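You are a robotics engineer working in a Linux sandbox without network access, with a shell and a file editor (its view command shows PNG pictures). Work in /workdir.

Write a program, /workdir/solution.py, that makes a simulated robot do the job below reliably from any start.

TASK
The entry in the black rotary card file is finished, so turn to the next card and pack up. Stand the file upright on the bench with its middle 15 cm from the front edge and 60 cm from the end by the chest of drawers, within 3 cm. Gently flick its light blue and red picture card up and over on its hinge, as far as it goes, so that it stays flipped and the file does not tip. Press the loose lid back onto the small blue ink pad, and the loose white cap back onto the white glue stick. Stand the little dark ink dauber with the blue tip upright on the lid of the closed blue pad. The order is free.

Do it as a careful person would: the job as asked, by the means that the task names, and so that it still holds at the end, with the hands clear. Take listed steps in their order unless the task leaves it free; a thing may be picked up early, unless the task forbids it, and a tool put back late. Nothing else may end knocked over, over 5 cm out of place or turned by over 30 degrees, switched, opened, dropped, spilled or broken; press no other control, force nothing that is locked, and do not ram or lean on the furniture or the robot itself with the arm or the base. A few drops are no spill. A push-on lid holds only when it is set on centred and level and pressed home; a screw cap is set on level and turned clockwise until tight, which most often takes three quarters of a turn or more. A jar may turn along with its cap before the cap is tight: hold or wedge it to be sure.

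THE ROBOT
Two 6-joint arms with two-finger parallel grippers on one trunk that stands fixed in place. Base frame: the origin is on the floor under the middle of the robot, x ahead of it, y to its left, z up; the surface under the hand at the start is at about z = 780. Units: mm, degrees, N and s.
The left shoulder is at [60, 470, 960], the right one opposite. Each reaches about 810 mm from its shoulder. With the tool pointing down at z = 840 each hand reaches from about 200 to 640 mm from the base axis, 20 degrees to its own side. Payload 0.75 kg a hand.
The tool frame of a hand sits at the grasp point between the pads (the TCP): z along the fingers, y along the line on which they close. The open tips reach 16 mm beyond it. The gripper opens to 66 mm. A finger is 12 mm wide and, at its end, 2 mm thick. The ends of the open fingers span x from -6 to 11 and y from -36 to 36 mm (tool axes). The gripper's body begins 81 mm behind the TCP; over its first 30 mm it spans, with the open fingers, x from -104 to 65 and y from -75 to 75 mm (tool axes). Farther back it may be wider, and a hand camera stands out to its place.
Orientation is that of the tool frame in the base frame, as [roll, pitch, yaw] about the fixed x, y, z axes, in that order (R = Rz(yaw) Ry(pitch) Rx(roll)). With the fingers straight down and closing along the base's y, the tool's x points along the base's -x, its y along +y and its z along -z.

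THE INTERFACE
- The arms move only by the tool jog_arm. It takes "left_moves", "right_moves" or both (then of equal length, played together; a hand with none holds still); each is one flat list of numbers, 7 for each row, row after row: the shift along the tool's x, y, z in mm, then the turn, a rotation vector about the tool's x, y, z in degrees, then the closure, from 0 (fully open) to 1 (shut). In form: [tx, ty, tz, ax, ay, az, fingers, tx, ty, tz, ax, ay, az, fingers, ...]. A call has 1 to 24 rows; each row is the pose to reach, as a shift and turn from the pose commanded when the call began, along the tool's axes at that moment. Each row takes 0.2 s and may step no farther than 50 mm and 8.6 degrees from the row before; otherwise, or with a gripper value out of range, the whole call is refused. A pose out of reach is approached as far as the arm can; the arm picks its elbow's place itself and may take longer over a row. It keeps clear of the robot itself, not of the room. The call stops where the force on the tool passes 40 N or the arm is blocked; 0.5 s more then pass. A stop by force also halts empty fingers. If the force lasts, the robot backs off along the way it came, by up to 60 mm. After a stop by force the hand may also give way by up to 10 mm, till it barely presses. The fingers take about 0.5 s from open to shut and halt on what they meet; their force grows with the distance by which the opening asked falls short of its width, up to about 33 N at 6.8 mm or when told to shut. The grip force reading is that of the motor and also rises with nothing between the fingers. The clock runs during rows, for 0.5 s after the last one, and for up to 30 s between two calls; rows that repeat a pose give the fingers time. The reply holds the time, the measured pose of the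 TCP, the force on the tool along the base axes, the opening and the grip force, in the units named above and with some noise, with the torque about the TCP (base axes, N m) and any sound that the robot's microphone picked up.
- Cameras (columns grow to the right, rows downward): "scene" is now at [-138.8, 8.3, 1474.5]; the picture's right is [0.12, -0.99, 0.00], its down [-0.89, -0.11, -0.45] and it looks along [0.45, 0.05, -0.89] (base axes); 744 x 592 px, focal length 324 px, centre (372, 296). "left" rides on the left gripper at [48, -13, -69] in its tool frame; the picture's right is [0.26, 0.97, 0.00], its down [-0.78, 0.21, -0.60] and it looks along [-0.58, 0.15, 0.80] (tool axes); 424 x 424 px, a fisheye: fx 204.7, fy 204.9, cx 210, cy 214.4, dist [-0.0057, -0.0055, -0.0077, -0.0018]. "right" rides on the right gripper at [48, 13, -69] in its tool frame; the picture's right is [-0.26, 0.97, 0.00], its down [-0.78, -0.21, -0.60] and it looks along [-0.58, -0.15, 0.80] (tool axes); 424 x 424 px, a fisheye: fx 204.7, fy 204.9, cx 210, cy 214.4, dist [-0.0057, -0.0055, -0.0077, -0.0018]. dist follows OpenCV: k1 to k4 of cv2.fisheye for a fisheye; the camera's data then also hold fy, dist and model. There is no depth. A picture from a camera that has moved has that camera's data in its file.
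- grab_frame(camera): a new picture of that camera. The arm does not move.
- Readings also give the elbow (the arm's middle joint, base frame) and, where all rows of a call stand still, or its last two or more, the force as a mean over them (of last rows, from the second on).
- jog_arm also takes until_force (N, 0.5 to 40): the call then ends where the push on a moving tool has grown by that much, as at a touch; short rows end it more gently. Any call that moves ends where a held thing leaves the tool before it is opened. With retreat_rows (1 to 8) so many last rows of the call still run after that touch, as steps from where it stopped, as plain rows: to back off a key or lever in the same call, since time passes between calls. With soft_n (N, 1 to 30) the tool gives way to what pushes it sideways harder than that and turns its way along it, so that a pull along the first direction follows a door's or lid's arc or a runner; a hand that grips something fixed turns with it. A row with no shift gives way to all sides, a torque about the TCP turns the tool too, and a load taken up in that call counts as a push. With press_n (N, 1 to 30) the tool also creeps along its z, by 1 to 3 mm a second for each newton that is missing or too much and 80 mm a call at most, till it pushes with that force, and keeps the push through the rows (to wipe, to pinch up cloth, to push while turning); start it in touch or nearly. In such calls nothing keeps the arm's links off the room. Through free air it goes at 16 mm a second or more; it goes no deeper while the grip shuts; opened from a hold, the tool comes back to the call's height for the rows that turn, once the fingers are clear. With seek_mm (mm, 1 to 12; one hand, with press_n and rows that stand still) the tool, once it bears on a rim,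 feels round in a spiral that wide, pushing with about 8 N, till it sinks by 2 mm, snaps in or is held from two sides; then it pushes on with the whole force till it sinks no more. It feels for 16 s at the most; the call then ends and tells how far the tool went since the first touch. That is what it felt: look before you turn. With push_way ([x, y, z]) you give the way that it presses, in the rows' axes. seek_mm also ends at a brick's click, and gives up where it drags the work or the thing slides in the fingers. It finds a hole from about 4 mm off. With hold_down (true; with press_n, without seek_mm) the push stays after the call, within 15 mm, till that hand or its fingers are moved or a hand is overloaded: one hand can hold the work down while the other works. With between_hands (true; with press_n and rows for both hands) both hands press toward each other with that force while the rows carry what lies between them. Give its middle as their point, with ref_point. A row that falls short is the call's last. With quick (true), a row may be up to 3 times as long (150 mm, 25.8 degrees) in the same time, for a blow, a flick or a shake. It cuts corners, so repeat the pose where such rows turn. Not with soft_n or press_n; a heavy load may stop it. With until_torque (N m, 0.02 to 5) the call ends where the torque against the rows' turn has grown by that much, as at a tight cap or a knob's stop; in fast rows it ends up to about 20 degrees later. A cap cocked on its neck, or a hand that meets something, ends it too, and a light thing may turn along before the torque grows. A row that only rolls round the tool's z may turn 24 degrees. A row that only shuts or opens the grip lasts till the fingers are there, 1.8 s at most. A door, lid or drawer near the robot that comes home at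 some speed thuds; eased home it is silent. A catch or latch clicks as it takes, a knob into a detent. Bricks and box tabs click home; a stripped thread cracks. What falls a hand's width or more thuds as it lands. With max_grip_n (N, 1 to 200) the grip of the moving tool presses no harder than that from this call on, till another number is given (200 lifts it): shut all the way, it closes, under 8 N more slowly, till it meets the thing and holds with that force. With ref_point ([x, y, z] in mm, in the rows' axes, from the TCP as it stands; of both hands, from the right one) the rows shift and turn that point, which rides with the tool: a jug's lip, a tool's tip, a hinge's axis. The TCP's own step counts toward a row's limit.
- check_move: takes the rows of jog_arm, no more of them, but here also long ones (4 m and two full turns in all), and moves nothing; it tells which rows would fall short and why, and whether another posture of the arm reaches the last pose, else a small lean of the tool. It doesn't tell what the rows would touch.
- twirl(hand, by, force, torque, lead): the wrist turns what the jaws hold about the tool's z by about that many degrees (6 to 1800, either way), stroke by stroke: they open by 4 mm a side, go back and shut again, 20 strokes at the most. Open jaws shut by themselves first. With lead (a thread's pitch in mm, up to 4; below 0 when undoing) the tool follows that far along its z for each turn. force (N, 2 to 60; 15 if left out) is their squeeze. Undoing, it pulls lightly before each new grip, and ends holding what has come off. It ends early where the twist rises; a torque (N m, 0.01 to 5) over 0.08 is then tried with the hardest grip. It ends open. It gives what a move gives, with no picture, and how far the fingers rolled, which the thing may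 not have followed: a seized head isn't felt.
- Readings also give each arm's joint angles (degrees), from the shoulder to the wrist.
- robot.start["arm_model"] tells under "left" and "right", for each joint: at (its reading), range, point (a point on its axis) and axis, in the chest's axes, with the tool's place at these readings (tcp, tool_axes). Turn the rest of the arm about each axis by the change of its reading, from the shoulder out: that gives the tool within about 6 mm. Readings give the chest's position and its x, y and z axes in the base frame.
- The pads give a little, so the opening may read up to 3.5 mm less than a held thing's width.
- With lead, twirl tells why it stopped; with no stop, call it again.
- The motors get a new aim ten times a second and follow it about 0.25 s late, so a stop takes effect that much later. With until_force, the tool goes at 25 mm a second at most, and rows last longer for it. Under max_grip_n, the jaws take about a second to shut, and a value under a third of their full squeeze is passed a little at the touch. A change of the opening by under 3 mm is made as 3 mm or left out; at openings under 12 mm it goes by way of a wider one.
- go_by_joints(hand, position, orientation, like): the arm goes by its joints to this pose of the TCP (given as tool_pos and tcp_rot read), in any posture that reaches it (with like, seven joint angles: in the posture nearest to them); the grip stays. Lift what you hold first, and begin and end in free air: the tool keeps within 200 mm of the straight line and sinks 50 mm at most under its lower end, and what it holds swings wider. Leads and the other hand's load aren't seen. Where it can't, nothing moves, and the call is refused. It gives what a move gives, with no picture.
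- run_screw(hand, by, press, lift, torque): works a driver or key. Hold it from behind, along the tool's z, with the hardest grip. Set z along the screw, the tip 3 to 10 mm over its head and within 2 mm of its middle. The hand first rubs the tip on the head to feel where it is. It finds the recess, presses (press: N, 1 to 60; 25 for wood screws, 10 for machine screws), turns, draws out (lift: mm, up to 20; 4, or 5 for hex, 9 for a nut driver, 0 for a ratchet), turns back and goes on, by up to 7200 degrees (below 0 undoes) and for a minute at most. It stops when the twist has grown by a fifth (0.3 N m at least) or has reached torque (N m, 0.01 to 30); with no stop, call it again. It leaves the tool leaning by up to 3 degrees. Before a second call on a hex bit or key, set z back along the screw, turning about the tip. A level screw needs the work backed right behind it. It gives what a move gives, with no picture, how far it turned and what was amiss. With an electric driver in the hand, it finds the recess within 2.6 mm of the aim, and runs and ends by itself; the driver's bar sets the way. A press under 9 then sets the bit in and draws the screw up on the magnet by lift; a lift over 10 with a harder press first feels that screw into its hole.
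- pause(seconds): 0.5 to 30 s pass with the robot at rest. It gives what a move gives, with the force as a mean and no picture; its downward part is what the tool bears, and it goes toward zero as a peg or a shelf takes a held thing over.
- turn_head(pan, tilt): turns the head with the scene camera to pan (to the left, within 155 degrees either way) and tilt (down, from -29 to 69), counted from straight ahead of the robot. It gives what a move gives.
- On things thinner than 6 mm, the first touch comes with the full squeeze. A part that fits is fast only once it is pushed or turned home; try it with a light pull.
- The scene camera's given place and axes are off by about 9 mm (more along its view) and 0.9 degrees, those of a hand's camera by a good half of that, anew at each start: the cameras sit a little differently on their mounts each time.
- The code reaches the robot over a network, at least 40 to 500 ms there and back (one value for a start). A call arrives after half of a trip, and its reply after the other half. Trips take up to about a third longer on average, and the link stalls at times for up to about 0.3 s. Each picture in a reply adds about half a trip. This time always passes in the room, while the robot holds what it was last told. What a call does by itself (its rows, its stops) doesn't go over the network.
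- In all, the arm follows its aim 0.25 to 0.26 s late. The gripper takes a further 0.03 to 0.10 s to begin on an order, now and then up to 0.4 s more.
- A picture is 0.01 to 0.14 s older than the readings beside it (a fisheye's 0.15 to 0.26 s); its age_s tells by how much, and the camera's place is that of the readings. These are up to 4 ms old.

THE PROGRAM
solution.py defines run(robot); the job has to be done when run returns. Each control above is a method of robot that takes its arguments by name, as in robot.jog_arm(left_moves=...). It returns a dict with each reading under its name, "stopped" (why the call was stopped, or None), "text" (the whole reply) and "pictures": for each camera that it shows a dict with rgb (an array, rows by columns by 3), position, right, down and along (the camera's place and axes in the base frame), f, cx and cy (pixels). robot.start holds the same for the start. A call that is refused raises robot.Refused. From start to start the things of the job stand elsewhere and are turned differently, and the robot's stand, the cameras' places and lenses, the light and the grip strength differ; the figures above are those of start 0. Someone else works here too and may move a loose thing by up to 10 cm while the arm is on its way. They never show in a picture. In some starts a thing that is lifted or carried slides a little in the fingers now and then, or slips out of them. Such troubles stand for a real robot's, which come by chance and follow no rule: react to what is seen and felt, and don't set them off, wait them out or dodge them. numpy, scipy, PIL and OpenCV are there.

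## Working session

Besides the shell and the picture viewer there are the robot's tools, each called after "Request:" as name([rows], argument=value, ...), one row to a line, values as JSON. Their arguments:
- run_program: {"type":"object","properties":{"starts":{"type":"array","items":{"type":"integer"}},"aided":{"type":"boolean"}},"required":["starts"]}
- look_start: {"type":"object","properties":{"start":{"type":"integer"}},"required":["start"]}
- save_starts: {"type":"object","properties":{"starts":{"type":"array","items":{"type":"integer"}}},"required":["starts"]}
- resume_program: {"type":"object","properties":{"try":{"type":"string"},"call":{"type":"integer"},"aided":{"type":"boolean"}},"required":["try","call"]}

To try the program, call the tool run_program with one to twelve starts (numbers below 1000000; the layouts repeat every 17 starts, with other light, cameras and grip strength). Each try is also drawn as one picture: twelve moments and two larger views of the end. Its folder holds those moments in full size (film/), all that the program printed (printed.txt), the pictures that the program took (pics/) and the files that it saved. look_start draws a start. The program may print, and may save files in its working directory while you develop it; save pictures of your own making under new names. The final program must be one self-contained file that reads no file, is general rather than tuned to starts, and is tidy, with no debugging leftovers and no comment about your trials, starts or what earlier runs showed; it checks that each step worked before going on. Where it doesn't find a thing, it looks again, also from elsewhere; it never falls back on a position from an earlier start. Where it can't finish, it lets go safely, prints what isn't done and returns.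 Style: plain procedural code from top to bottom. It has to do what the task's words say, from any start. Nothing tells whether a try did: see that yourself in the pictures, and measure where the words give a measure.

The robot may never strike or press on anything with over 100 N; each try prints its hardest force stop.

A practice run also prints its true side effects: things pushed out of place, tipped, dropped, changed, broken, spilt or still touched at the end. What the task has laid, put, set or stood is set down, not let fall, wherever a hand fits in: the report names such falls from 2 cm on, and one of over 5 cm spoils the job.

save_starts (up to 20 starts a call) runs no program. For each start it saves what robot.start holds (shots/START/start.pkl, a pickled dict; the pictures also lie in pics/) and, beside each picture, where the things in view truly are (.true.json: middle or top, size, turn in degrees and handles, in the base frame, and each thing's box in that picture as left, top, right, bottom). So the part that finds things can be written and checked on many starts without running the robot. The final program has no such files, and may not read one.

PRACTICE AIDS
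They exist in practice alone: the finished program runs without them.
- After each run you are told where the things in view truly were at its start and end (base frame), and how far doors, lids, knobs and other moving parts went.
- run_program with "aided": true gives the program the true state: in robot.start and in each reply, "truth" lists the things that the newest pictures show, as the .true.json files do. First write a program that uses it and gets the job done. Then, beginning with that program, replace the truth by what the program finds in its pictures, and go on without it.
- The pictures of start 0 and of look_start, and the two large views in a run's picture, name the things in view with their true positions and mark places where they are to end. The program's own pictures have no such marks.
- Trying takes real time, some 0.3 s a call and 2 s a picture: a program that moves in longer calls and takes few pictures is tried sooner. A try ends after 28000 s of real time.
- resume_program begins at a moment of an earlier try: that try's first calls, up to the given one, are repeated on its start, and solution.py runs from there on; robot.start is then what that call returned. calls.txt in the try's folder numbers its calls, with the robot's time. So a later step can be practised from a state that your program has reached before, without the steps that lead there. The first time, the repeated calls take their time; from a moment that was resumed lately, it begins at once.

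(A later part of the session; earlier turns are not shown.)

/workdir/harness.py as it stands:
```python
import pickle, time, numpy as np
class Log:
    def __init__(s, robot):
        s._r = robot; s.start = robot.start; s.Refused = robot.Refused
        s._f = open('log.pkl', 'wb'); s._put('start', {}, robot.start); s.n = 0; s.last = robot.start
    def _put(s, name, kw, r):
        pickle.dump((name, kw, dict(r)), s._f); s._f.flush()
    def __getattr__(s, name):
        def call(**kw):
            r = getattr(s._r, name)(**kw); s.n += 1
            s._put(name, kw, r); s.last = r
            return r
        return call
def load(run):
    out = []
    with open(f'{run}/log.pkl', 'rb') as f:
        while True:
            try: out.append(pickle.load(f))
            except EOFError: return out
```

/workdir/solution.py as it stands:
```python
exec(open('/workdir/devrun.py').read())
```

```bash
cd /workdir; cat p/d_survey.py p/e_hand.py
```

```text
# ---------------------------------------------------------------- getting to know the hands, the bench and the things

SURVEY = ((400, 440, 210, 0, 0), (460, 400, 180, -25, 0), (500, 330, 200, 15, 12), (390, 280, 160, 55, 0),
          (510, 200, 175, -5, 10), (400, 130, 190, -85, 0), (480, 50, 185, -30, 25))

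THINGS = ('file', 'stick', 'cap', 'pad', 'lid', 'dauber')

# how else than usual a thing may look, and how well a fit of each kind must rate
GUISES = {'file': ('flipped',)}
LEAST_RATE = {'file': 0.3, 'flipped': 0.3, 'stick': 0.5, 'capped': 0.5, 'cap': 0.6, 'pad': 0.56, 'lid': 0.56, 'dauber': 0.5}


def leaning(h, p, yaw, out=0):
    """Tool axes at p: fingers down and camera facing yaw, then leant away from the shoulder by out."""
    return turn(-out * heading(bearing(p - W[h]['shoulder']) + 90)) @ pointing(yaw)


def take_picture(h):
    return as_view(h, W['robot'].grab_frame(camera=h)['pictures'][h])


def survey(h):
    """Pictures of the hand's side of the bench, from well above all that stands on it."""
    views = []
    for x, y, height, yaw, out in SURVEY:
        p = np.array([x, y * SIDE[h], BENCH + height])
        follow(h, swing(h, W[h]['q'], joints_for(h, p, leaning(h, p, yaw * SIDE[h], out))), 0)
        views.append(take_picture(h))
    return views


def calibrate(h, views):
    a = W[h]
    if find_fingers(h, views):
        a['error'][6:12] = a['tips'][0]
    for reach, back, scales in ((12, 1, [30, 15, 8, 4, 3, 2]), (8, 3, [8, 4, 3, 2]), (3, 4, [3, 2, 2])):
        pairs = [(one, two) for i, one in enumerate(views) for two in views[max(0, i - back):i]]
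        a['matches'] = [match for match in (match_grain(*pair, reach) for pair in pairs) if match]
        fit_errors(h, scales)


def find(name, views, box, floor=BENCH):
    """The thing as it stands within a box, or None."""
    fits = [thing for kind in (name, *GUISES.get(name, ()))
            if (thing := search(kind, views, box, floor)) and thing['rate'] > LEAST_RATE[kind]]
    return dict(max(fits, key=lambda thing: thing['rate']), name=name) if fits else None


def around(p, reach):
    return [p[0] - reach, p[0] + reach, p[1] - reach, p[1] + reach]


def tie_frames(found, scene):
    """Turn each arm's base and correct the head's camera, so that all three see the things in the same places."""
    p0, R0 = scene['pose']

    def place(source, thing, x):
        at = thing['p'] + SOLIDS[thing['kind']][3] * 0.6 * UP
        if source in SIDE:
            return W[source]['shoulder'] + rz(x[int(source == 'right')]) @ (at - W[source]['shoulder'])
        way, eye = turn(x[5:]) @ (at - p0), p0 + x[2:5]
        return eye + way * (at[2] - eye[2]) / way[2]

    def misses(x):
        out = [x / [1.5, 1.5, 9, 9, 12, 0.9, 0.9, 0.9] / 3]
        for name in THINGS:
            at = [place(source, things[name], x) for source, things in found.items() if things.get(name)]
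            out += [(a - b)[:2] / 6 for i, a in enumerate(at) for b in at[:i]]
        return np.concatenate(out)

    x = least_squares(misses, least_squares(misses, np.zeros(8), loss='soft_l1').x, loss='cauchy').x
    scene['pose'] = p0 + x[2:5], turn(x[5:]) @ R0
    for h, angle in zip(SIDE, x):
        W[h]['error'][0] += angle


def measure_bench(views):
    """The bare strip of the bench, and the place for the file."""
    (_, front_way, front), (_, end_way, end) = bench_edges(views)
    ways = np.array([heading(front_way)[:2], heading(end_way)[:2]])
    corner = np.linalg.solve(ways, [front, end])
    W['free'] = [corner[0] + 25, corner[0] + 400, corner[1] + 30, corner[1] + 1100]
    W['goal'] = np.r_[np.linalg.solve(ways, [front + 150, end + 600]), BENCH]


def get_to_know():
    for h in SIDE:
        anchor(h, joints_for(h, *parking(h)))
    take_readings(W['robot'].turn_head(pan=0, tilt=54))
    scene = take_picture('scene')
    measure_bench([scene])
    views, found = {}, {}
    for h in ('right', 'left'):
        use(h)
        views[h] = survey(h)
        calibrate(h, views[h])
        found[h] = {name: find(name, views[h], np.add(W['free'], [0, 40, 0, 0])) for name in THINGS}
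    found['scene'] = {name: find(name, [scene], around(thing['p'], 60)) for name in ('file', 'stick', 'cap', 'dauber')
                      if (thing := found['left'][name] or found['right'][name])}
    tie_frames(found, scene)
    measure_bench([scene])
    for name in THINGS:
        if thing := find(name, views['left'] + views['right'], np.add(W['free'], [0, 40, 0, 0])):
            W['things'][name] = thing


# ---------------------------------------------------------------- looking at a thing from near

# shifts along the tool's x and z, and tilts, from which a thing that has slid in the fingers is sought
SLIDES = ((0, 0, 0), (4, 0, 0), (-4, 0, 0), (0, 6, 0), (-2, 0, -12), (2, 0, 12))


def viewpoint(h, thing, pose):
    """A pose near the given one from which the hand's camera sees the thing large and whole, or None."""
    a = W[h]
    width = a['width'] if a['held'] else 66
    points, corners = hand_points(width, a['held']), corners_of(thing)
    view = dict(a['view'], held=a['held'], width=width)
    clear, (at, axes) = unhidden(view), seat(a, a['error'][6:12])
    across = heading(bearing(pose[1][:, 1]))
    rated = []
    for up in (25, 40, 60, 85):
        for ahead in (-50, -25, 0, 20, 40, 60, 85):
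            for side in (0, -30, 30):
                p = pose[0] + up * UP + ahead * np.cross(across, UP) + side * across
                eye = p + pose[1] @ at
                d = eye - corners.mean(0)
                seen = sample(clear, project(view, corners, (eye, pose[1] @ axes))).mean()
                central = 0.5 + 0.5 * ramp(-d @ pose[1] @ axes[:, 2] / norm(d), 0.72, 0.88)
                rated.append((seen ** 3 * central * d[2] / norm(d) / (abs(norm(d) - 105) + 105 + 0.4 * norm(p - pose[0])), p))
    for _, p in sorted(rated, key=lambda r: -r[0]):
        if np.isfinite(strain(h, (p, pose[1]))) and gaps((p, pose[1]), points).min() > 14:
            return p, pose[1]
    return None


def missing(thing, view):
    """True if the view shows the thing's place, but not its colours there."""
    colour, points = PAINT[thing['kind']][0]
    shares, seen = from_above([view], placed(thing, points)[None].astype(np.float32))
    return (seen > 0.3).mean() > 0.4 and shares[seen > 0.3][:, colour].mean() < 0.2


def track(h, view):
    """Measure the held thing's outline against that of the first picture in the grip, and follow it where it has slid."""
    a, held = W[h], W[h]['held']
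    read_colours(view)
    views = [dict(view, pose=seat(a, a['error'][6:12]))]
    if 'seen' not in held:
        held['seen'] = fit_thing(held, views, [2, 0.5, 2, 0.5, 2, 0.5, 2], 3, True)
    before = held['seen']
    still = fit_thing(before, views, [0.15] * 7, 1, True)
    if still['share'] < 0.8 * before['share']:
        starts = [moved(before, np.array([x, 0, z, 0, tilt, 0, 0])) for x, z, tilt in SLIDES]
        now = max((fit_thing(start, views, [3, 0.5, 3, 1, 5, 1, 0.1], 4, True) for start in starts),
                  key=lambda fit: fit['share'] - 0.01 * norm(fit['p'] - before['p']) - 0.004 * norm(rotvec(fit['R'] @ before['R'].T)))
        if now['share'] > max(still['share'] + 0.15, 0.75 * before['share']):
            held.update(in_room((now['p'], now['R']), in_hand((before['p'], before['R']), held)), seen=now)


def observe(h):
    """A picture from where the hand is. What it holds is measured in it, and things that have been moved are found again."""
    view = take_picture(h)
    if W[h]['held']:
        if W[h]['held']['name'] != 'file':
            track(h, view)
        view['held'] = W[h]['held']
        view['clear'] = unhidden(view)
    for name, thing in W['things'].items():
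        if missing(thing, view):
            W['things'][name] = find(name, [view], around(thing['p'], 150), thing['floor']) or thing
    return view


def overlook(h, spot):
    """A pose from which the hand's camera sees the bench around a spot, or None."""
    p = np.r_[spot[:2], BENCH + 135]
    poses = [(p, rz(yaw) @ tool(h)[1] if W[h]['held'] else leaning(h, p, yaw, out)) for yaw in range(0, 360, 30) for out in (0, 20, 35)]
    return viewpoint(h, standing('file', spot), min(poses, key=lambda pose: strain(h, pose) + abs(bearing(-pose[1][:, 0])) / 200))


def hunt(name):
    """Look for a thing from above: first where it was, then farther and farther off."""
    spots = grid(W['free'], 140, BENCH).reshape(-1, 3) + [60, 60, 0]
    known, views = W['things'].get(name), []
    if known:
        spots = sorted([known['p'], *spots], key=lambda spot: norm(spot - known['p']))
    for spot in spots:
        h = min([h for h in SIDE if W[h]['held']] or SIDE, key=lambda h: norm(spot - W[h]['shoulder']))
        if pose := overlook(h, spot):
            use(h)
            travel(h, pose, None if W[h]['held'] else 0)
            views.append(observe(h))
            for floor in dict.fromkeys([known['floor'] if known else BENCH, BENCH]):
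                if thing := find(name, views[-4:], around(spot, 160), floor):
                    W['things'][name] = thing
                    return thing
    raise Trouble('the %s was not found' % name)


def whereabouts(name):
    return W['things'].get(name) or hunt(name)


def look(h, name, pose):
    """Measure a thing from near the pose at which the hand is to work on it. True if it is where it was taken to be."""
    known, views = W['things'][name], []
    W['tried'].append((h, *pose))
    use(h)
    for spot in filter(None, (viewpoint(h, known, raised(pose, more)) for more in (0, 45))):
        travel(h, spot, None if W[h]['held'] else 0)
        views.append(observe(h))
        thing = (find(name, views, around(W['things'][name]['p'], 55 if name == 'file' else 15), known['floor'])
                 or find(name, views, around(known['p'], 150), known['floor']))
        if thing:
            thing = fit_thing(thing, views, [2, 2, 1.2, 0.01, 0.01, 2, 2], *((3, True) if name in ('stick', 'cap') else (1,)))
            break
    else:
        thing = hunt(name)
    spin = wrap(yaw_of(thing) - yaw_of(known), TURNS.get(thing['kind'], 1e-6))
    W['things'][name] = dict(thing, R=rz(yaw_of(known) + spin))
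    return norm(thing['p'] - known['p']) < 12 and abs(spin) < 10 and thing['kind'] == known['kind']


# ---------------------------------------------------------------- gripping, pressing and letting go

TIP = np.array([3, 0, 16.3])
FILE_WEIGHT = 3.5


def closure(width):
    return float(np.clip(1 - width / 66, 0, 1))


def with_tips(at, R):
    return at - R @ TIP, R


def set_fingers(h, grip, **options):
    """Open or shut the fingers while the arm holds still."""
    take_readings(W['robot'].jog_arm(**{h + '_moves': [0, 0, 0, 0, 0, 0, grip] * 4}, **options))
    W[h]['grip'] = grip


def take(h, name, pose, width, force, slack=9):
    """Go down round a thing of this width and grip it."""
    a, thing = W[h], W['things'][name]
    travel(h, raised(pose, 22), closure(width + 2 * slack))
    if missing(thing, observe(h)):
        raise Trouble('the %s has been moved' % name)
    move(h, *raised(pose, 10), step=15, within=1.2)
    move(h, *pose, step=8, within=1.2)
    set_fingers(h, 1, max_grip_n=force)
    if abs(a['width'] - width + 1.3) > 4:
        raise Trouble('the fingers did not close on the %s' % name)
    held = in_hand(tool(h), W['things'].pop(name))
    a['held'] = dict(held, width=a['width'])
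    if name != 'file':
        held['p'][1] = 0
    observe(h)


def ease_off(h):
    """Stop pushing or bearing, and stay."""
    W[h]['load'] = 0
    follow(h, [W[h]['q']], learn=False)


def let_go(h, floor=BENCH):
    """Open the fingers a little and draw them up; what they held now stands on this floor."""
    a = W[h]
    ease_off(h)
    if a['held']:
        thing = in_room(tool(h), a['held'])
        W['things'][thing['name']] = dict(thing, **standing(thing['kind'], thing['p'], yaw_of(thing), floor))
    a['held'] = None
    set_fingers(h, closure(a['width'] + 13))
    move(h, *raised(tool(h), 40), step=20)


def is_home():
    return W['heard'].rfind('snap') > W['heard'].rfind('pop')


def press(h, pose):
    """Push the tool down on a pose's plumb line with growing force, till something snaps home or the tool sinks too far."""
    a, trim = W[h], np.zeros(6)
    for force in np.arange(2, 28, 2.5):
        if is_home() or tool(h)[0][2] < pose[0][2] - 4 or W['reply'][h + '_force'][2] > 30:
            break
        q = joints_for(h, np.r_[pose[0][:2], tool(h)[0][2]], pose[1])
        p, _, axes, points = forward(h, q)
        way = np.linalg.solve(jacobian(p, axes, points), [0, 0, -1, 0, 0, 0])
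        trim += 0.5 * (q - a['q'])
        a['load'] = -force
        try:
            send(h, [q + trim + lead(h, q, np.clip(way / 0.02, -1, 1))] * 2, [a['grip']] * 2)
        except Trouble:
            break
    ease_off(h)


def set_down(h, pose, floor=BENCH):
    """Lower what the hand holds till it stands, and let go of it."""
    move(h, *raised(pose, 5), step=8, within=1.5)
    move(h, *raised(pose, -0.5), step=4, learn=False)
    let_go(h, floor)


def put_aside(h):
    """Stand what the hand holds on the nearest free place."""
    a = W[h]
    thing, points = in_room(tool(h), a['held']), hand_points(a['width'] + 14, a['held'])
    spots = grid(W['free'], 25, BENCH).reshape(-1, 3)[::-1] + [25, 0, 0]
    poses = [(norm(spot - thing['p']) / 40 + abs(spin) / 30, tool_for(standing(thing['kind'], spot, yaw_of(thing) + spin), a['held']))
             for spot in spots for spin in (0, -40, 40)]
    pose = min(poses, key=lambda option: option[0] + pose_cost(h, option[1], points) + misgiving(h, option[1]))[1]
    W['failed'].append((h, *pose))
    travel(h, raised(pose, 14), step=20)
    set_down(h, pose)
    W['failed'].pop()


def recover(h):
    """After a step has failed: empty the hand safely and draw it up."""
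    a = W[h]
    if a['held'] and abs(a['width'] - a['held']['width']) < 4:
        put_aside(h)
    elif a['held'] or tool(h)[0][2] < BENCH + 150:
        let_go(h)
```

```bash
cd /workdir; cat p/f_jobs.py; cat devrun.py
```

```text
# ---------------------------------------------------------------- the card file

def knob_grip(file, side, flip, tilt):
    """Pose of the tool with one finger outside a knob and one inside the hub next to it."""
    R = pointing(yaw_of(file) + 90 + 180 * flip, tilt)
    return with_tips(placed(file, AXLE + [side * 46, 0, 0]) - 8.5 * R[:, 2], R)


def flick_pose(file, flip, slope, radius, lift):
    """Pose of the open hand with its lower fingertip at a radius and angle from the axle, pointing at the file from the front."""
    along, back = file['R'][:, 0] * (-1) ** flip, file['R'][:, 1]
    z = np.cos(np.radians(slope)) * back - np.sin(np.radians(slope)) * UP
    R = np.column_stack([along, np.cross(z, along), z])
    tip = TIP + [0, -34 * np.sign(R[2, 1]), 0]
    return placed(dict(file, lift=lift), np.array([0, -radius, 0.0]), 1) - R @ tip, R


def plan_flick(file):
    points = hand_points(66)
    return min((sum(pose_cost(h, flick_pose(file, flip, slope, radius, lift), points, ['file'])
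                    for radius, lift in ((70, 10), (45, 80), (45, 140))) / 2
                + misgiving(h, flick_pose(file, flip, slope, 60, 30)) + ((slope - 36) / 8) ** 2, h, flip, slope)
               for h in SIDE for flip in (0, 1) for slope in (28, 36, 44))


def file_at_goal(yaw):
    return standing('file', W['goal'] + 7 * heading(yaw + 90), yaw)


def at_goal(file):
    return norm(file['p'] - file_at_goal(yaw_of(file))['p']) < 14


def plan_carry(file):
    """The hand and grip that carry the file best, and the turn at which it can then be flicked."""
    points, plans = hand_points(36), []
    ends = [(plan_flick(file_at_goal(yaw))[0], yaw) for yaw in range(0, 360, 15)]
    for h in SIDE:
        for grip in ((side, flip, tilt) for side in (-1, 1) for flip in (0, 1) for tilt in (0, -15, 15, -30, 30)):
            start = knob_grip(file, *grip)
            taking = pose_cost(h, start, points, ['file']) + misgiving(h, start) + (grip[2] / 25) ** 2
            loaded = hand_points(36, in_hand(start, file))
            for flicking, yaw in ends:
                if np.isfinite(cost := taking + flicking + (wrap(yaw - yaw_of(file)) / 150) ** 2):
                    plans.append((cost + pose_cost(h, knob_grip(file_at_goal(yaw), *grip), loaded, ['file']), h, grip, yaw))
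    plans = [plan for plan in sorted(plans)[:80] if plan[0] < min(plans)[0] + 10]
    for highest in (0, 50, 190):
        for cost, h, grip, yaw in plans:
            start, end = knob_grip(file, *grip), knob_grip(file_at_goal(yaw), *grip)
            if route(h, raised(start, 14), raised(end, 14), hand_points(20, in_hand(start, file)), 20, ['file'], highest):
                return cost, h, grip, yaw
    raise Trouble('no way to carry the file')


def carry_file():
    for _ in range(3):
        _, h, grip, yaw = plan_carry(whereabouts('file'))
        if look(h, 'file', knob_grip(W['things']['file'], *grip)):
            break
    else:
        raise Trouble('the file does not stay in one place')
    if not at_goal(W['things']['file']):
        take(h, 'file', knob_grip(W['things']['file'], *grip), 21, 200, 7)
        W[h]['load'] = FILE_WEIGHT
        move(h, *raised(tool(h), 14), step=8, within=4)
        observe(h)
        travel(h, raised(tool_for(file_at_goal(yaw), W[h]['held']), 14), step=20)
        observe(h)
        set_down(h, tool_for(file_at_goal(yaw), W[h]['held']))
        look(h, 'file', knob_grip(W['things']['file'], *grip))
    if not at_goal(W['things']['file']):
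        raise Trouble('the file is not at its place')


def flick_card():
    for _ in range(3):
        cost, h, flip, slope = plan_flick(whereabouts('file'))
        if not np.isfinite(cost):
            raise Trouble('no way to reach the card')
        if look(h, 'file', flick_pose(W['things']['file'], flip, slope, 60, 30)):
            break
    else:
        raise Trouble('the file does not stay in one place')
    file = W['things']['file']
    if file['kind'] == 'file':
        travel(h, flick_pose(file, flip, slope, 70, 10), 0)
        move(h, *flick_pose(file, flip, slope, 58, 8), step=8, within=1)
        file = fit_thing(file, [observe(h)], [1, 1, 1, 0.01, 0.01, 1, 1.5], 3)
        if file['share'] < 0.25:
            raise Trouble('the file has been moved')
        under = min(file['lift'], 11) - 3.5
        for radius in (54, 45):
            move(h, *flick_pose(file, flip, slope, radius, under), step=4, within=0.8)
        arc = np.linspace(under, 140, 34)[1:]
        follow(h, [joints_for(h, *flick_pose(file, flip, slope, np.interp(lift, [25, 90], [44, 38]), lift)) for lift in arc])
        move(h, *flick_pose(file, flip, slope, 36, 157), step=4, learn=False)
        move(h, *raised(tool(h), 45))
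        W['things']['file'] = dict(file, kind='flipped', lift=LIFTS['flipped'])
        look(h, 'file', flick_pose(file, flip, slope, 60, 100))
    if W['things']['file']['kind'] != 'flipped':
        raise Trouble('the card did not stay flipped')


# ---------------------------------------------------------------- lid, cap and dauber

# what it goes on, the height of its foot on that, how far it is lowered over that, and the height of the fingertips on it
STACKS = {'lid': ('pad', 8, 5, 2.5), 'cap': ('stick', 88.5, 17.5, 18), 'dauber': ('lid', 10.5, 0, 7)}

# how far above its seat it is lowered to feel for the rim, and the height from which it counts as caught on that
PROBES = {'lid': (0, 5.5), 'cap': (6.5, 9.5)}
PECKS = ((0, 0), (1.6, 0), (-1.6, 0), (0, 1.5), (0, -1.5), (3, 0), (-3, 0))


def side_grip(thing, yaw, tilt):
    """Pose of the tool with the fingers on both sides of a small thing, and its width between them."""
    height = STACKS[thing['name']][3] + 5 * abs(np.sin(np.radians(tilt)))
    width = {'lid': 46.4 if yaw % 180 else 33.3, 'cap': 31.4, 'dauber': 17}[thing['name']]
    return with_tips(thing['p'] + height * UP, pointing(yaw_of(thing) + yaw, tilt)), width


def seated(name, yaw):
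    base, height = W['things'][STACKS[name][0]], STACKS[name][1]
    return standing(name, base['p'], yaw_of(base) + yaw, base['p'][2] + height)


def plan_seat(h, held, width, roll=None):
    """The cost of the best way to turn the held thing on its base, and that turn."""
    name, points, plans = held['name'], hand_points(width + 14), [(np.inf, 0)]
    for yaw in range(0, 360, 180 if name == 'lid' else 15):
        pose = tool_for(seated(name, yaw), held)
        if np.isfinite(cost := pose_cost(h, pose, points, [name, STACKS[name][0]]) + strain(h, raised(pose, 25))):
            plans.append((cost + (0 if roll is None else (joints_for(h, *pose)[5] - roll) / 120) ** 2, yaw))
    return min(plans)


def plan_stack(thing):
    """The hand and grip that bring a thing best from where it stands onto its base."""
    name, plans = thing['name'], [(np.inf, 'left', 0, 0)]
    for h in SIDE:
        for tilt in (0, 12, -12, 24, -24, 34, -34, 42):
            ends = {}
            for yaw in range(0, 360, 90 if name == 'lid' else 15):
                pose, width = side_grip(thing, yaw, tilt)
                cost = pose_cost(h, pose, hand_points(width + 18), [name]) + (tilt / 20) ** 2 + 0.5 * (width > 40)
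                if np.isfinite(cost):
                    key = yaw if name == 'lid' else 0
                    if key not in ends:
                        ends[key] = plan_seat(h, in_hand(pose, thing), width)[0]
                    plans.append((cost + ends[key] + misgiving(h, pose) + (joints_for(h, *pose)[5] / 200) ** 2, h, yaw, tilt))
    return min(plans)


def pick_up(name):
    for _ in range(3):
        whereabouts(STACKS[name][0])
        cost, h, yaw, tilt = plan_stack(whereabouts(name))
        if not np.isfinite(cost):
            raise Trouble('no way to bring the %s to the %s' % (name, STACKS[name][0]))
        if look(h, name, side_grip(W['things'][name], yaw, tilt)[0]):
            take(h, name, *side_grip(W['things'][name], yaw, tilt), 15 if name == 'dauber' else 200)
            move(h, *raised(tool(h), 15), step=12)
            observe(h)
            return h
    raise Trouble('the %s does not stay in one place' % name)


def bring_over(h, name):
    """Carry the held thing to just above its base; gives the tool's pose that seats it."""
    a, (base, _, depth, _) = W[h], STACKS[name]
    for _ in range(4):
        cost, yaw = plan_seat(h, a['held'], a['width'], a['q'][5])
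        if not np.isfinite(cost):
            raise Trouble("the %s is out of this hand's reach" % base)
        if look(h, base, raised(tool_for(seated(name, yaw), a['held']), depth)):
            known = W['things'][base]
            travel(h, raised(tool_for(seated(name, yaw), a['held']), depth + 14), step=20)
            if not missing(known, observe(h)):
                return tool_for(seated(name, yaw), a['held'])
    raise Trouble('the %s does not stay in one place' % base)


def snap_on(h, name, end):
    """Lower the lid or cap here and there about a pose till it slips over the rim, and press it. True if it snapped."""
    (low, caught), depth = PROBES[name], STACKS[name][2]
    aside = heading(bearing(end[1][:, 1]))
    ahead = np.cross(aside, UP)
    W['heard'] = ''
    for x, y in PECKS:
        aim = end[0] + (x + 0.3 + 2 * ahead @ end[1][:, 2]) * ahead + y * aside, end[1]
        move(h, *raised(aim, depth + 3), step=8, within=0.8)
        move(h, *raised(aim, low), step=4, learn=False)
        if tool(h)[0][2] < aim[0][2] + caught:
            if low and not is_home():
                move(h, *aim, step=4, learn=False)
            press(h, aim)
            if is_home():
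                return True
    move(h, *raised(end, depth + 14), step=8)
    return False


def close(name):
    """Press the lid or the cap home."""
    base, height = STACKS[name][:2]
    h = pick_up(name)
    if not any(snap_on(h, name, bring_over(h, name)) for _ in range(2)):
        raise Trouble('the %s does not snap on' % name)
    pose, known = tool(h), W['things'].pop(base)
    let_go(h, BENCH + height)
    if not is_home():
        W['things'][base] = known
        raise Trouble('the %s did not stay on' % name)
    if name == 'cap':
        name = 'capped'
        W['things'][name] = dict(standing(name, W['things'].pop('cap')['p']), name=name)
    attempt(look, h, name, pose)


def stand_dauber():
    h = pick_up('dauber')
    end = bring_over(h, 'dauber')
    lid = W['things']['lid']
    set_down(h, end, lid['floor'] + STACKS['dauber'][1])
    if not look(h, 'dauber', end) or norm((W['things']['dauber']['p'] - lid['p'])[:2]) > 8:
        raise Trouble('the dauber does not stand on the lid')


# ---------------------------------------------------------------- the job

STEPS = {'file': (carry_file, 'the file is not at its place'),
         'card': (flick_card, 'the card is not flipped'),
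         'cap': (lambda: close('cap'), 'the cap is not on the glue stick'),
         'lid': (lambda: close('lid'), 'the lid is not on the ink pad'),
         'dauber': (stand_dauber, 'the dauber does not stand on the lid')}


def run(robot):
    set_up(robot)
    failures = dict.fromkeys(STEPS, 0)
    undone = set(STEPS)
    known = attempt(get_to_know) or attempt(get_to_know)
    while known and (ready := [step for step in STEPS if step in undone and failures[step] < 4
                               and not (step == 'dauber' and 'lid' in undone)]):
        step = min(ready, key=lambda step: failures[step] // 2)
        W['tried'] = []
        if attempt(STEPS[step][0]):
            undone.remove(step)
        else:
            failures[step] += 1
            W['failed'] += W['tried']
            if not all(any(attempt(recover, h) for _ in range(5)) for h in SIDE):
                break
        if file := W['things'].get('file'):
            undone |= {step for step, holds in (('file', at_goal(file)), ('card', file['kind'] == 'flipped')) if not holds}
    for h in SIDE:
        attempt(park, h)
    print('Not done: ' + '; '.join(STEPS[step][1] for step in STEPS if step in undone) if undone else 'All done.')
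import glob, os, pickle, sys, time, traceback
sys.path.insert(0,'/workdir')
for f in sorted(glob.glob('/workdir/p/*.py')): exec(compile(open(f).read(),f,'exec'))
from harness import Log
np.set_printoptions(precision=1, suppress=True, linewidth=200)
START=int(os.getcwd().split('start')[-1].split('_')[0]) if 'start' in os.getcwd() else 0
_dbg=None
def note(*a):
    global _dbg
    if _dbg is None: _dbg=open('dbg.txt','w')
    print('%3d %5.1f'%(W['robot'].n,W['reply']['clock']),*a,file=_dbg,flush=True)
def short(x):
    if isinstance(x,dict) and 'p' in x: return f"<{x['kind']} {x['p']} r{rotvec(x['R'])} L{x['lift']:.1f} s{x.get('share',0):.2f}>"
    if isinstance(x,dict): return '{..}'
    if isinstance(x,(tuple,list)): return '('+' '.join(short(y) for y in x)+')'
    if isinstance(x,np.ndarray) and x.shape==(3,3): return 'R'
    if isinstance(x,float): return '%.2f'%x
    return str(x)
def trace(name,after=None):
    f=globals()[name]
    def g(*a,**k):
        r=f(*a,**k); note(name,short(a),'->',short(r),after(*a) if after else ''); return r
    globals()[name]=g
def snap(tag=''):
    with open('state.pkl','ab') as f:
        pickle.dump((W['robot'].n,tag,{k:W[k] for k in ('things','free','goal') if k in W},{h:{k:v for k,v in W[h].items() if k not in('views','matches','view')} for h in SIDE}),f)
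def truth(name):
    for t in W['robot'].last.get('truth',[]):
        if t['name']==name: return t
_tp=take_picture
def take_picture(h):
    v=_tp(h); snap(h); return v
trace('plan_carry'); trace('plan_stack'); trace('look',lambda h,n,p:short(W['things'].get(n))); trace('take',lambda h,*a:W[h]['width']); trace('let_go'); trace('hunt'); trace('snap_on'); trace('recover')
_send=send
def send(h,c,g,**k):
    try: _send(h,c,g,**k)
    finally:
        r=W['reply']
        if r.get('heard') or r['stopped'] or sys._getframe(1).f_code.co_name=='press': note('  ',sys._getframe(1).f_code.co_name,tool(h)[0],np.array(r[h+'_force']),r[h+'_width'],r.get('heard'),r['stopped'])
_att=attempt
def attempt(action,*a):
    def act(*a):
        try: action(*a)
        except Trouble as t: note('TROUBLE',t); raise
        except Exception: note(traceback.format_exc()[-900:]); raise Trouble('BUG')
    return _att(act,*a)
_su=set_up
def set_up(robot): _su(Log(robot))
```

```bash
cd /workdir; cp -r p old/p012; cat p/*.py > solution.py; python -c "import ast;ast.parse(open('solution.py').read())"; wc solution.py; cat dv.py; cat t62.py; cat t43.py; cat harness.py; ls runs/012
```

```text
 1597 10011 72755 solution.py
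import glob,pickle,time,sys
for f in sorted(glob.glob('/workdir/p/*.py')): exec(open(f).read())
from harness import load
from mont import mont
np.set_printoptions(precision=2, suppress=True, linewidth=200,floatmode='fixed',sign=' ')
class Rb: pass
NAMES={'file':'rotary card file','pad':'blue ink pad','lid':'blue ink pad lid','dauber':'blue ink dauber','stick':'glue stick','cap':'glue stick cap'}
def replay(run,cal=True):
    L=load(run); r=Rb(); r.start=L[0][2]; set_up(r); V={'left':[],'right':[],'scene':[]}; T={}
    for i,(n,k,x) in enumerate(L):
        if 'clock' in x: take_readings(x)
        for t in x.get('truth',[]): T[t['name']]=t
        if i:
          for h,c in x.get('pictures',{}).items(): v=as_view(h,c); v['i']=i; v['T']=dict(T); V[h].append(v)
    if 'bench front strip' in T:
        ox,oy=np.array(T['bench front strip']['top'][:2])-[360,280]; W['free']=[250+ox,630+ox,-530+oy,560+oy]; W['o']=ox,oy
    if cal:
        C=pickle.load(open(run+'/cal.pkl','rb'))
        for h in SIDE:
            W[h]['error']=C[h][1]; W[h]['tips']=C[h][2]
            for v,s in zip(V[h],C[h][3]): v['slip']=s
    return V,T
def ortho(v,c,z,half,step=0.5,yaw=0,img=None):
    g=grid([-half,half,-half,half],step,0)@rz(yaw).T+np.r_[c[:2],z]
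    return sample(v['rgb'] if img is None else img,project(v,g))[::-1,::-1]
def crop(v,c,half,n=300):
    p,R=camera(v); d=(c-p)/norm(c-p); r=np.cross(d,UP); r/=norm(r); u=np.cross(r,d)
    a=np.linspace(-half,half,n); g=c+a[None,:,None]*r-a[:,None,None]*u
    U=project(v,g).astype(np.float32); return cv2.remap(v['rgb'],U,None,cv2.INTER_CUBIC)[...,::-1]
def overlay(v,th,half=35,n=300,zc=0):
    c=th['p']+UP*zc; im=np.ascontiguousarray(crop(v,c,half,n)); p,R=camera(v); d=(c-p)/norm(c-p); r=np.cross(d,UP); r/=norm(r); u=np.cross(r,d)
    for k,(f,corners,hg) in enumerate(SHAPES[th['kind']]):
        P=placed(th,contour(corners,project(v,placed(th,corners,hg)))[0],hg); P=p+(P-p)*(norm(c-p)/((P-p)@d))[:,None]-c
        for a,b in zip((P@r/half+1)*(n-1)/2,(1-P@u/half)*(n-1)/2): cv2.circle(im,(int(round(a)),int(round(b))),1,((0,255,0),(0,0,255),(0,255,255),(255,0,255))[k%4],-1)
    return im
def truth_thing(n,v,h):
    t=v['T'][NAMES[n]]; c=np.array(t['centre'],float)
    if n=='file': c+=10.5*heading(t['yaw']+90)
    return standing(n,c,t['yaw'])
def good_views(th,vs,maxd=230):
    out=[]
    for v in vs:
        read_colours(v); P=np.vstack([placed(th,c,hg) for _,c,hg in SHAPES[th['kind']]])
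        if sample(v['clear'],project(v,P)).mean()>0.8 and norm(camera(v)[0]-P.mean(0))<maxd: out.append(v)
    return out
def start_fit(n,V,h):
    vs=V[h]; th=truth_thing(n,vs[-1],h); c=th['p']
    if n=='dauber': vs=[v for v in vs if norm(truth_thing(n,v,h)['p']-c)<3]
    if n=='file':
        S,P=pattern_map(n,vs[:7],[c[0]-70,c[0]+70,c[1]-70,c[1]+70]); m=(S>S.max()*0.97); at=P[m].mean(0)-th['R']@[16,-38,0]
    else:
        S,P=pattern_map(n,good_views(th,vs,400),[c[0]-30,c[0]+30,c[1]-30,c[1]+30]); m=(S>S.max()*0.97); at=P[m].mean(0)
    th['p'][:2]=at[:2]; gv=good_views(th,vs)
    return (fit_thing(th,gv,[10,10,0.7,0.01,0.01,5,4],(14,8,4,2)) if gv else None),gv
def states(run):
    out=[]
    with open(run+'/state.pkl','rb') as f:
        while True:
            try: out.append(pickle.load(f))
            except EOFError: return out
def restore(st):
    W.update(pickle.loads(pickle.dumps(st[2])))
    for h in SIDE: W[h].update(st[3][h])
def replay2(run):
    V,T=replay(run,False); S={s[0]:s for s in states(run)}; restore(S[max(S)])
    vs=sorted(V['left']+V['right']+V['scene'],key=lambda v:v['i'])
    for v in vs: v['st']=S.get(v['i'])
    return vs
def feats(v):
    read_colours(v); sh=v['shares']; pal=np.array([[60,130,190],[255,255,255],[255,100,0],[0,0,255],[0,0,0],[0,0,0],[160,0,120]],float)
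    return np.clip(sh@pal,0,255).astype(np.uint8)//(1+(v['clear']<0.5))[...,None].astype(np.uint8)
from t47 import *
def pecks(run,name='cap'):
    vs=replay2(run); L=load(run); s=''
    for k,v in enumerate(vs):
        if not v['st'] or v['hand']=='scene': continue
        h=v['hand']; held=v['st'][3][h]['held']
        if not held or held['name']!=name or BASE[name] not in v['st'][2]['things']: continue
        restore(v['st']); b=W['things'][BASE[name]]; take_readings(L[v['i']-1][2]); 
        if norm((in_room(tool(h),held)['p']-b['p'])[:2])>8: continue
        y=heading(bearing(tool(h)[1][:,1])); F=np.column_stack([np.cross(y,UP),y,UP])
        T=v['T']; c=np.array(T[NAMES[name]]['centre'],float); tb=np.array(T[NAMES[BASE[name]]]['centre'],float)
        pose=tool(h,v['q']); relc=(placed(in_room(pose,held),UP*HZ[name])-c-(b['p']+{'cap':53,'lid':6}[name]*UP-tb))@F
        s+=' t%d rel%s'%(np.degrees(np.arcsin(pose[1][:,2]@F[:,0])).round(),relc); hi=True
        for n,kw,x in L[v['i']+1:vs[k+1]['i']]:
            take_readings(x); t=in_room(tool(h),held); d=(t['p']-b['p']-UP*STACKS[name][1])@F-relc
            lim=STACKS[name][2]-2
            if hi and d[2]<lim: s+=' %s'%d
            hi=d[2]>lim
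            if 'snap' in x.get('heard',''): s+=' SNAP %dN %s'%(x[h+'_force'][2],d); break
    print(run[-10:],s)
if __name__=='__main__':
    for run in sorted(glob.glob(f'runs/{sys.argv[1]}_*')): pecks(run,*sys.argv[2:])
from dv import *
np.set_printoptions(precision=1)
def tr(s,i0,i1,h):
    run=s if isinstance(s,str) else f'runs/010_start{s}'
    vs=replay2(run); L=load(run)
    for i in range(i0,i1):
        n,k,x=L[i]
        if 'clock' not in x: continue
        take_readings(x); p,R=tool(h); print(s,i,n[:4],len(k.get(h+'_moves',[]))//7,p,rotvec(R@pointing(0).T),np.array(x[h+'_force']),x[h+'_width'],x.get('heard',''))
if __name__=='__main__':
    tr(29,107,119,'right'); tr(34,106,118,'right')
import pickle, time, numpy as np
class Log:
    def __init__(s, robot):
        s._r = robot; s.start = robot.start; s.Refused = robot.Refused
        s._f = open('log.pkl', 'wb'); s._put('start', {}, robot.start); s.n = 0; s.last = robot.start
    def _put(s, name, kw, r):
        pickle.dump((name, kw, dict(r)), s._f); s._f.flush()
    def __getattr__(s, name):
        def call(**kw):
            r = getattr(s._r, name)(**kw); s.n += 1
            s._put(name, kw, r); s.last = r
            return r
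        return call
def load(run):
    out = []
    with open(f'{run}/log.pkl', 'rb') as f:
        while True:
            try: out.append(pickle.load(f))
            except EOFError: return outls: cannot access 'runs/012': No such file or directory
```

Request:
run_program(starts=[100,101])

```text
start 100: the program ran to its end; ended at 391 s after 186 calls; force stops 0; side effects: none; picture: runs/013_start100/film.png
truly, at the start (base frame, mm): rotary card file middle [474.0, -66.0, 817.0], turned -134.0 degrees; bench front strip top [360.0, 280.0, 780.0], turned -90.0 degrees; front art card middle [461.0, -54.0, 846.0], turned to 0.0 degrees (shut 0.0, open -138.0); blue ink pad middle [511.0, 158.0, 786.0], turned -143.0 degrees; glue stick middle [463.0, -243.0, 833.0], turned -77.0 degrees; blue ink dauber middle [354.0, 225.0, 793.0], turned 142.0 degrees; blue ink pad lid middle [400.0, 220.0, 785.0], turned -90.0 degrees; card file knob middle [482.0, -74.0, 824.0], turned to -0.0 degrees (shut 0.0, open 360.0); back art card middle [500.0, -91.0, 851.0], turned to -0.0 degrees (shut 0.0, open 138.0); glue stick cap middle [380.0, -170.0, 797.0], turned -90.0 degrees; bottom tape strip middle [688.0, 263.0, 783.0], turned -90.0 degrees
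truly, at the end (base frame, mm): rotary card file middle [371.0, 54.0, 817.0], turned -76.0 degrees; bench front strip top [360.0, 280.0, 780.0], turned -90.0 degrees; front art card middle [406.0, 63.0, 852.0], turned to -138.0 degrees (shut 0.0, open -138.0); blue ink pad middle [511.0, 157.0, 786.0], turned -143.0 degrees; glue stick middle [463.0, -243.0, 833.0], turned -77.0 degrees; blue ink dauber middle [510.0, 158.0, 812.0], turned -113.0 degrees; blue ink pad lid middle [511.0, 157.0, 794.0], turned -144.0 degrees; glue stick cap middle [463.0, -243.0, 886.0], turned -105.0 degrees; black marker middle [553.0, 552.0, 788.0], turned -137.0 degrees; ochre paint tube cap middle [613.0, 610.0, 799.0], turned 118.0 degrees
truly, parts that move: front art card turns from 0 (shut) to -138 (open) degrees: 0 at the start, -138 to 0 on the way, -138 at the end; card file knob turns from 0 (shut) to 360 (open) degrees: -0 at the start, -3.9 to 2.8 on the way, -3.9 at the end; back art card turns from 0 (shut) to 138 (open) degrees: -0 at the start, -0 to -0 on the way, -0 at the end; water mister pump slides from 0 (shut) to 6 (open) mm: -0 at the start, -0 to -0 on the way, -0 at the end
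All done.

start 101: the program ran to its end; ended at 351 s after 165 calls; force stops 0; side effects: none; picture: runs/013_start101/film.png
truly, at the start (base frame, mm): rotary card file middle [500.0, -54.0, 817.0], turned 171.0 degrees; bench front strip top [410.0, 280.0, 780.0], turned -90.0 degrees; front art card middle [502.0, -37.0, 846.0], turned to 0.0 degrees (shut 0.0, open -138.0); blue ink pad middle [577.0, 196.0, 786.0], turned 136.0 degrees; glue stick middle [604.0, -299.0, 833.0], turned 117.0 degrees; blue ink dauber middle [490.0, 316.0, 793.0], turned 38.0 degrees; blue ink pad lid middle [450.0, 220.0, 785.0], turned -90.0 degrees; glue stick cap middle [430.0, -170.0, 797.0], turned -90.0 degrees; back art card middle [494.0, -90.0, 851.0], turned to -0.0 degrees (shut 0.0, open 138.0); card file knob middle [498.0, -65.0, 824.0], turned to -0.0 degrees (shut 0.0, open 360.0)
truly, at the end (base frame, mm): rotary card file middle [432.0, 53.0, 817.0], turned 165.0 degrees; bench front strip top [410.0, 280.0, 780.0], turned -90.0 degrees; front art card middle [423.0, 17.0, 851.0], turned to -138.0 degrees (shut 0.0, open -138.0); blue ink pad middle [578.0, 195.0, 786.0], turned 136.0 degrees; glue stick middle [604.0, -300.0, 833.0], turned 116.0 degrees; blue ink dauber middle [579.0, 194.0, 812.0], turned -67.0 degrees; blue ink pad lid middle [578.0, 195.0, 794.0], turned -45.0 degrees; glue stick cap middle [604.0, -300.0, 886.0], turned -90.0 degrees; black marker middle [603.0, 552.0, 788.0], turned -137.0 degrees
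truly, parts that move: front art card turns from 0 (shut) to -138 (open) degrees: 0 at the start, -138 to 0 on the way, -138 at the end; back art card turns from 0 (shut) to 138 (open) degrees: -0 at the start, -0 to -0 on the way, -0 at the end; card file knob turns from 0 (shut) to 360 (open) degrees: -0 at the start, -7 to -0 on the way, -7 at the end
All done.
```

View /workdir/runs/013_start100/film.png

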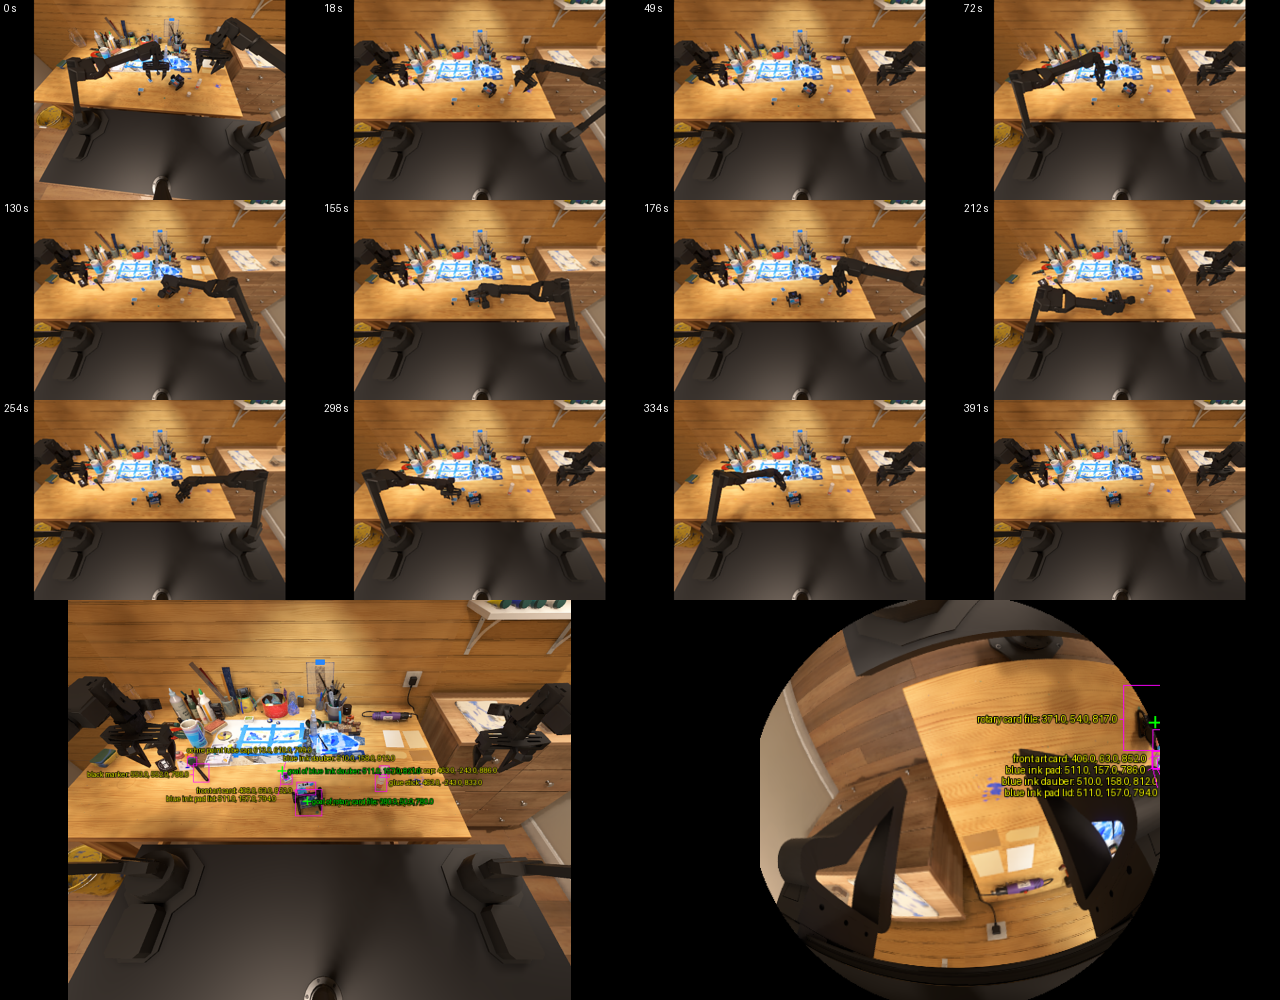

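```bash
cd /workdir; echo "exec(open('/workdir/devrun.py').read())" > solution.py; grep -n "" runs/012_start63/dbg.txt | cut -c1-230 | sed -n '1,200p' | grep -v "press" | tail -40; echo; grep -v press runs/012_start64/dbg.txt | cut -c1-230 | tail -14
```

```text
1: 33  84.9 plan_carry (<file [496.1   7.  780.2] r[-0.   0.  65.5] L11.6 s0.61>) -> (3.52 left (1 0 -30) 135) 
2: 37 129.7 look (left file ([501.5  55.1 860.1] R)) -> True <file [496.    7.8 780.1] r[ 0.   0.  66.3] L12.6 s0.70>
3: 45 141.6 take (left file ([500.8  55.9 860.1] R) 21 200 7) -> None 20.0
4: 59 167.4 let_go (left 780.00) -> None 
5: 61 169.3 look (left file ([321.6  65.7 860. ] R)) -> True <file [367.1  42.8 779.9] r[  0.    0.  135.4] L11.9 s0.71>
6: 64 180.5 look (left file ([400.9  72.8 907. ] R)) -> True <file [369.8  44.1 780.1] r[  0.    0.  135.4] L12.6 s0.68>
7: 80 212.3 look (left file ([359.4  30.1 936.2] R)) -> True <flipped [368.8  43.6 780.6] r[  0.    0.  136.4] L150.7 s0.48>
8: 80 212.3 plan_stack (<cap [ 372.1 -173.7  780.4] r[ 0.  -0.   0.9] L0.0 s0.98>) -> (2.55 right 345 24) 
9: 84 225.6 look (right cap ([ 368.4 -172.7  816.5] R)) -> True <cap [ 372.3 -173.4  779.8] r[0.  0.  0.9] L0.0 s0.89>
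10: 91 234.8 take (right cap ([ 368.5 -172.5  816. ] R) 31.40 200) -> None 29.9
11: 97 244.1 look (right stick ([ 571.3 -170.3  921.2] R)) -> True <stick [ 574.9 -168.7  779.7] r[0.  0.  0.1] L0.0 s0.77>
14:110 267.4 snap_on (right cap ([ 571.8 -170.6  904.1] R)) -> True 
15:113 272.7 let_go (right 868.50) -> None 
16:174 417.7 TROUBLE the capped was not found
17:174 417.7 plan_stack (<lid [396.5 215.2 780.2] r[-0.   0.  89.6] L0.0 s0.97>) -> (0.54 left 270 0) 
18:176 423.1 look (left lid ([399.5 215.2 799. ] R)) -> True <lid [396.4 215.5 779.3] r[ 0.   0.  89.5] L0.0 s1.00>
19:182 431.0 take (left lid ([399.4 215.5 798.1] R) 46.40 200) -> None 45.4
20:187 437.7 look (left pad ([457.3 196.3 810.9] R)) -> True <pad [455.4 195.1 779.8] r[  0.    0.  102.8] L0.0 s0.99>
23:195 450.1 snap_on (left lid ([458.6 195.8 805.6] R)) -> True 
24:198 455.5 let_go (left 788.00) -> None 
25:200 457.2 look (left lid ([457.9 196.4 805.7] R)) -> True <lid [454.9 195.  788.1] r[  0.   0. 103.] L0.0 s0.99>
26:200 457.2 plan_stack (<dauber [399.4 313.3 779.6] r[ 0.   0.  -0.1] L0.0 s1.00>) -> (0.00 left 330 0) 
27:202 461.6 look (left dauber ([402.  311.8 802.9] R)) -> True <dauber [398.6 314.4 779.7] r[ 0.   0.  -0.1] L0.0 s0.97>
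28:208 469.6 take (left dauber ([401.2 312.9 803. ] R) 17 15) -> None 15.0
29:212 475.1 look (left lid ([456.6 193.1 821.2] R)) -> True <lid [454.8 194.6 788.1] r[  0.    0.  102.7] L0.0 s1.00>
30:219 487.1 let_go (left 798.50) -> None 
31:221 488.8 look (left dauber ([456.5 192.6 821.3] R)) -> True <dauber [454.6 194.3 798.2] r[  0.    0.  -17.3] L0.0 s0.79>

106 286.9 plan_stack (<lid [399.  271.6 780.3] r[ 0.  -0.  90.3] L0.0 s0.94>) -> (4.95 left 0 -24) 
110 301.6 look (left lid ([398.9 281.  798.5] R)) -> True <lid [398.8 272.1 779.7] r[ 0.   0.  90.5] L0.0 s0.96>
116 311.3 take (left lid ([398.7 281.4 797.9] R) 33.30 200) -> None 32.2
120 318.4 look (left pad ([536.9 159.2 811.4] R)) -> True <pad [534.2 150.2 780.6] r[ 0.   0.  75.9] L0.0 s0.90>
128 333.9 snap_on (left lid ([536.5 159.7 807.1] R)) -> True 
131 340.0 let_go (left 788.00) -> None 
133 341.7 look (left lid ([536.2 160.2 808.9] R)) -> True <lid [534.  150.8 788.7] r[ 0.   0.  75.3] L0.0 s1.00>
133 341.7 plan_stack (<dauber [374.  375.4 779.7] r[-0.  -0.   0.1] L0.0 s0.98>) -> (1.61 left 345 -24) 
136 350.2 look (left dauber ([383.1 373.  802.4] R)) -> True <dauber [374.  375.3 779.7] r[0.  0.  0.1] L0.0 s1.00>
143 362.4 take (left dauber ([383.1 372.9 802.4] R) 17 15) -> None 15.9
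166 439.2 hunt (lid) -> <lid [534.  150.2 788.3] r[ 0.   0.  75.8] L0.0 s0.83> 
166 439.2 look (left lid ([531.3 160.3 822.2] R)) -> True <lid [534.  150.2 788.3] r[ 0.   0.  75.8] L0.0 s0.83>
174 459.4 let_go (left 798.50) -> None 
176 461.2 look (left dauber ([532.  157.8 821.9] R)) -> True <dauber [537.7 143.5 798.2] r[  0.    0.  120.8] L0.0 s1.00>
```

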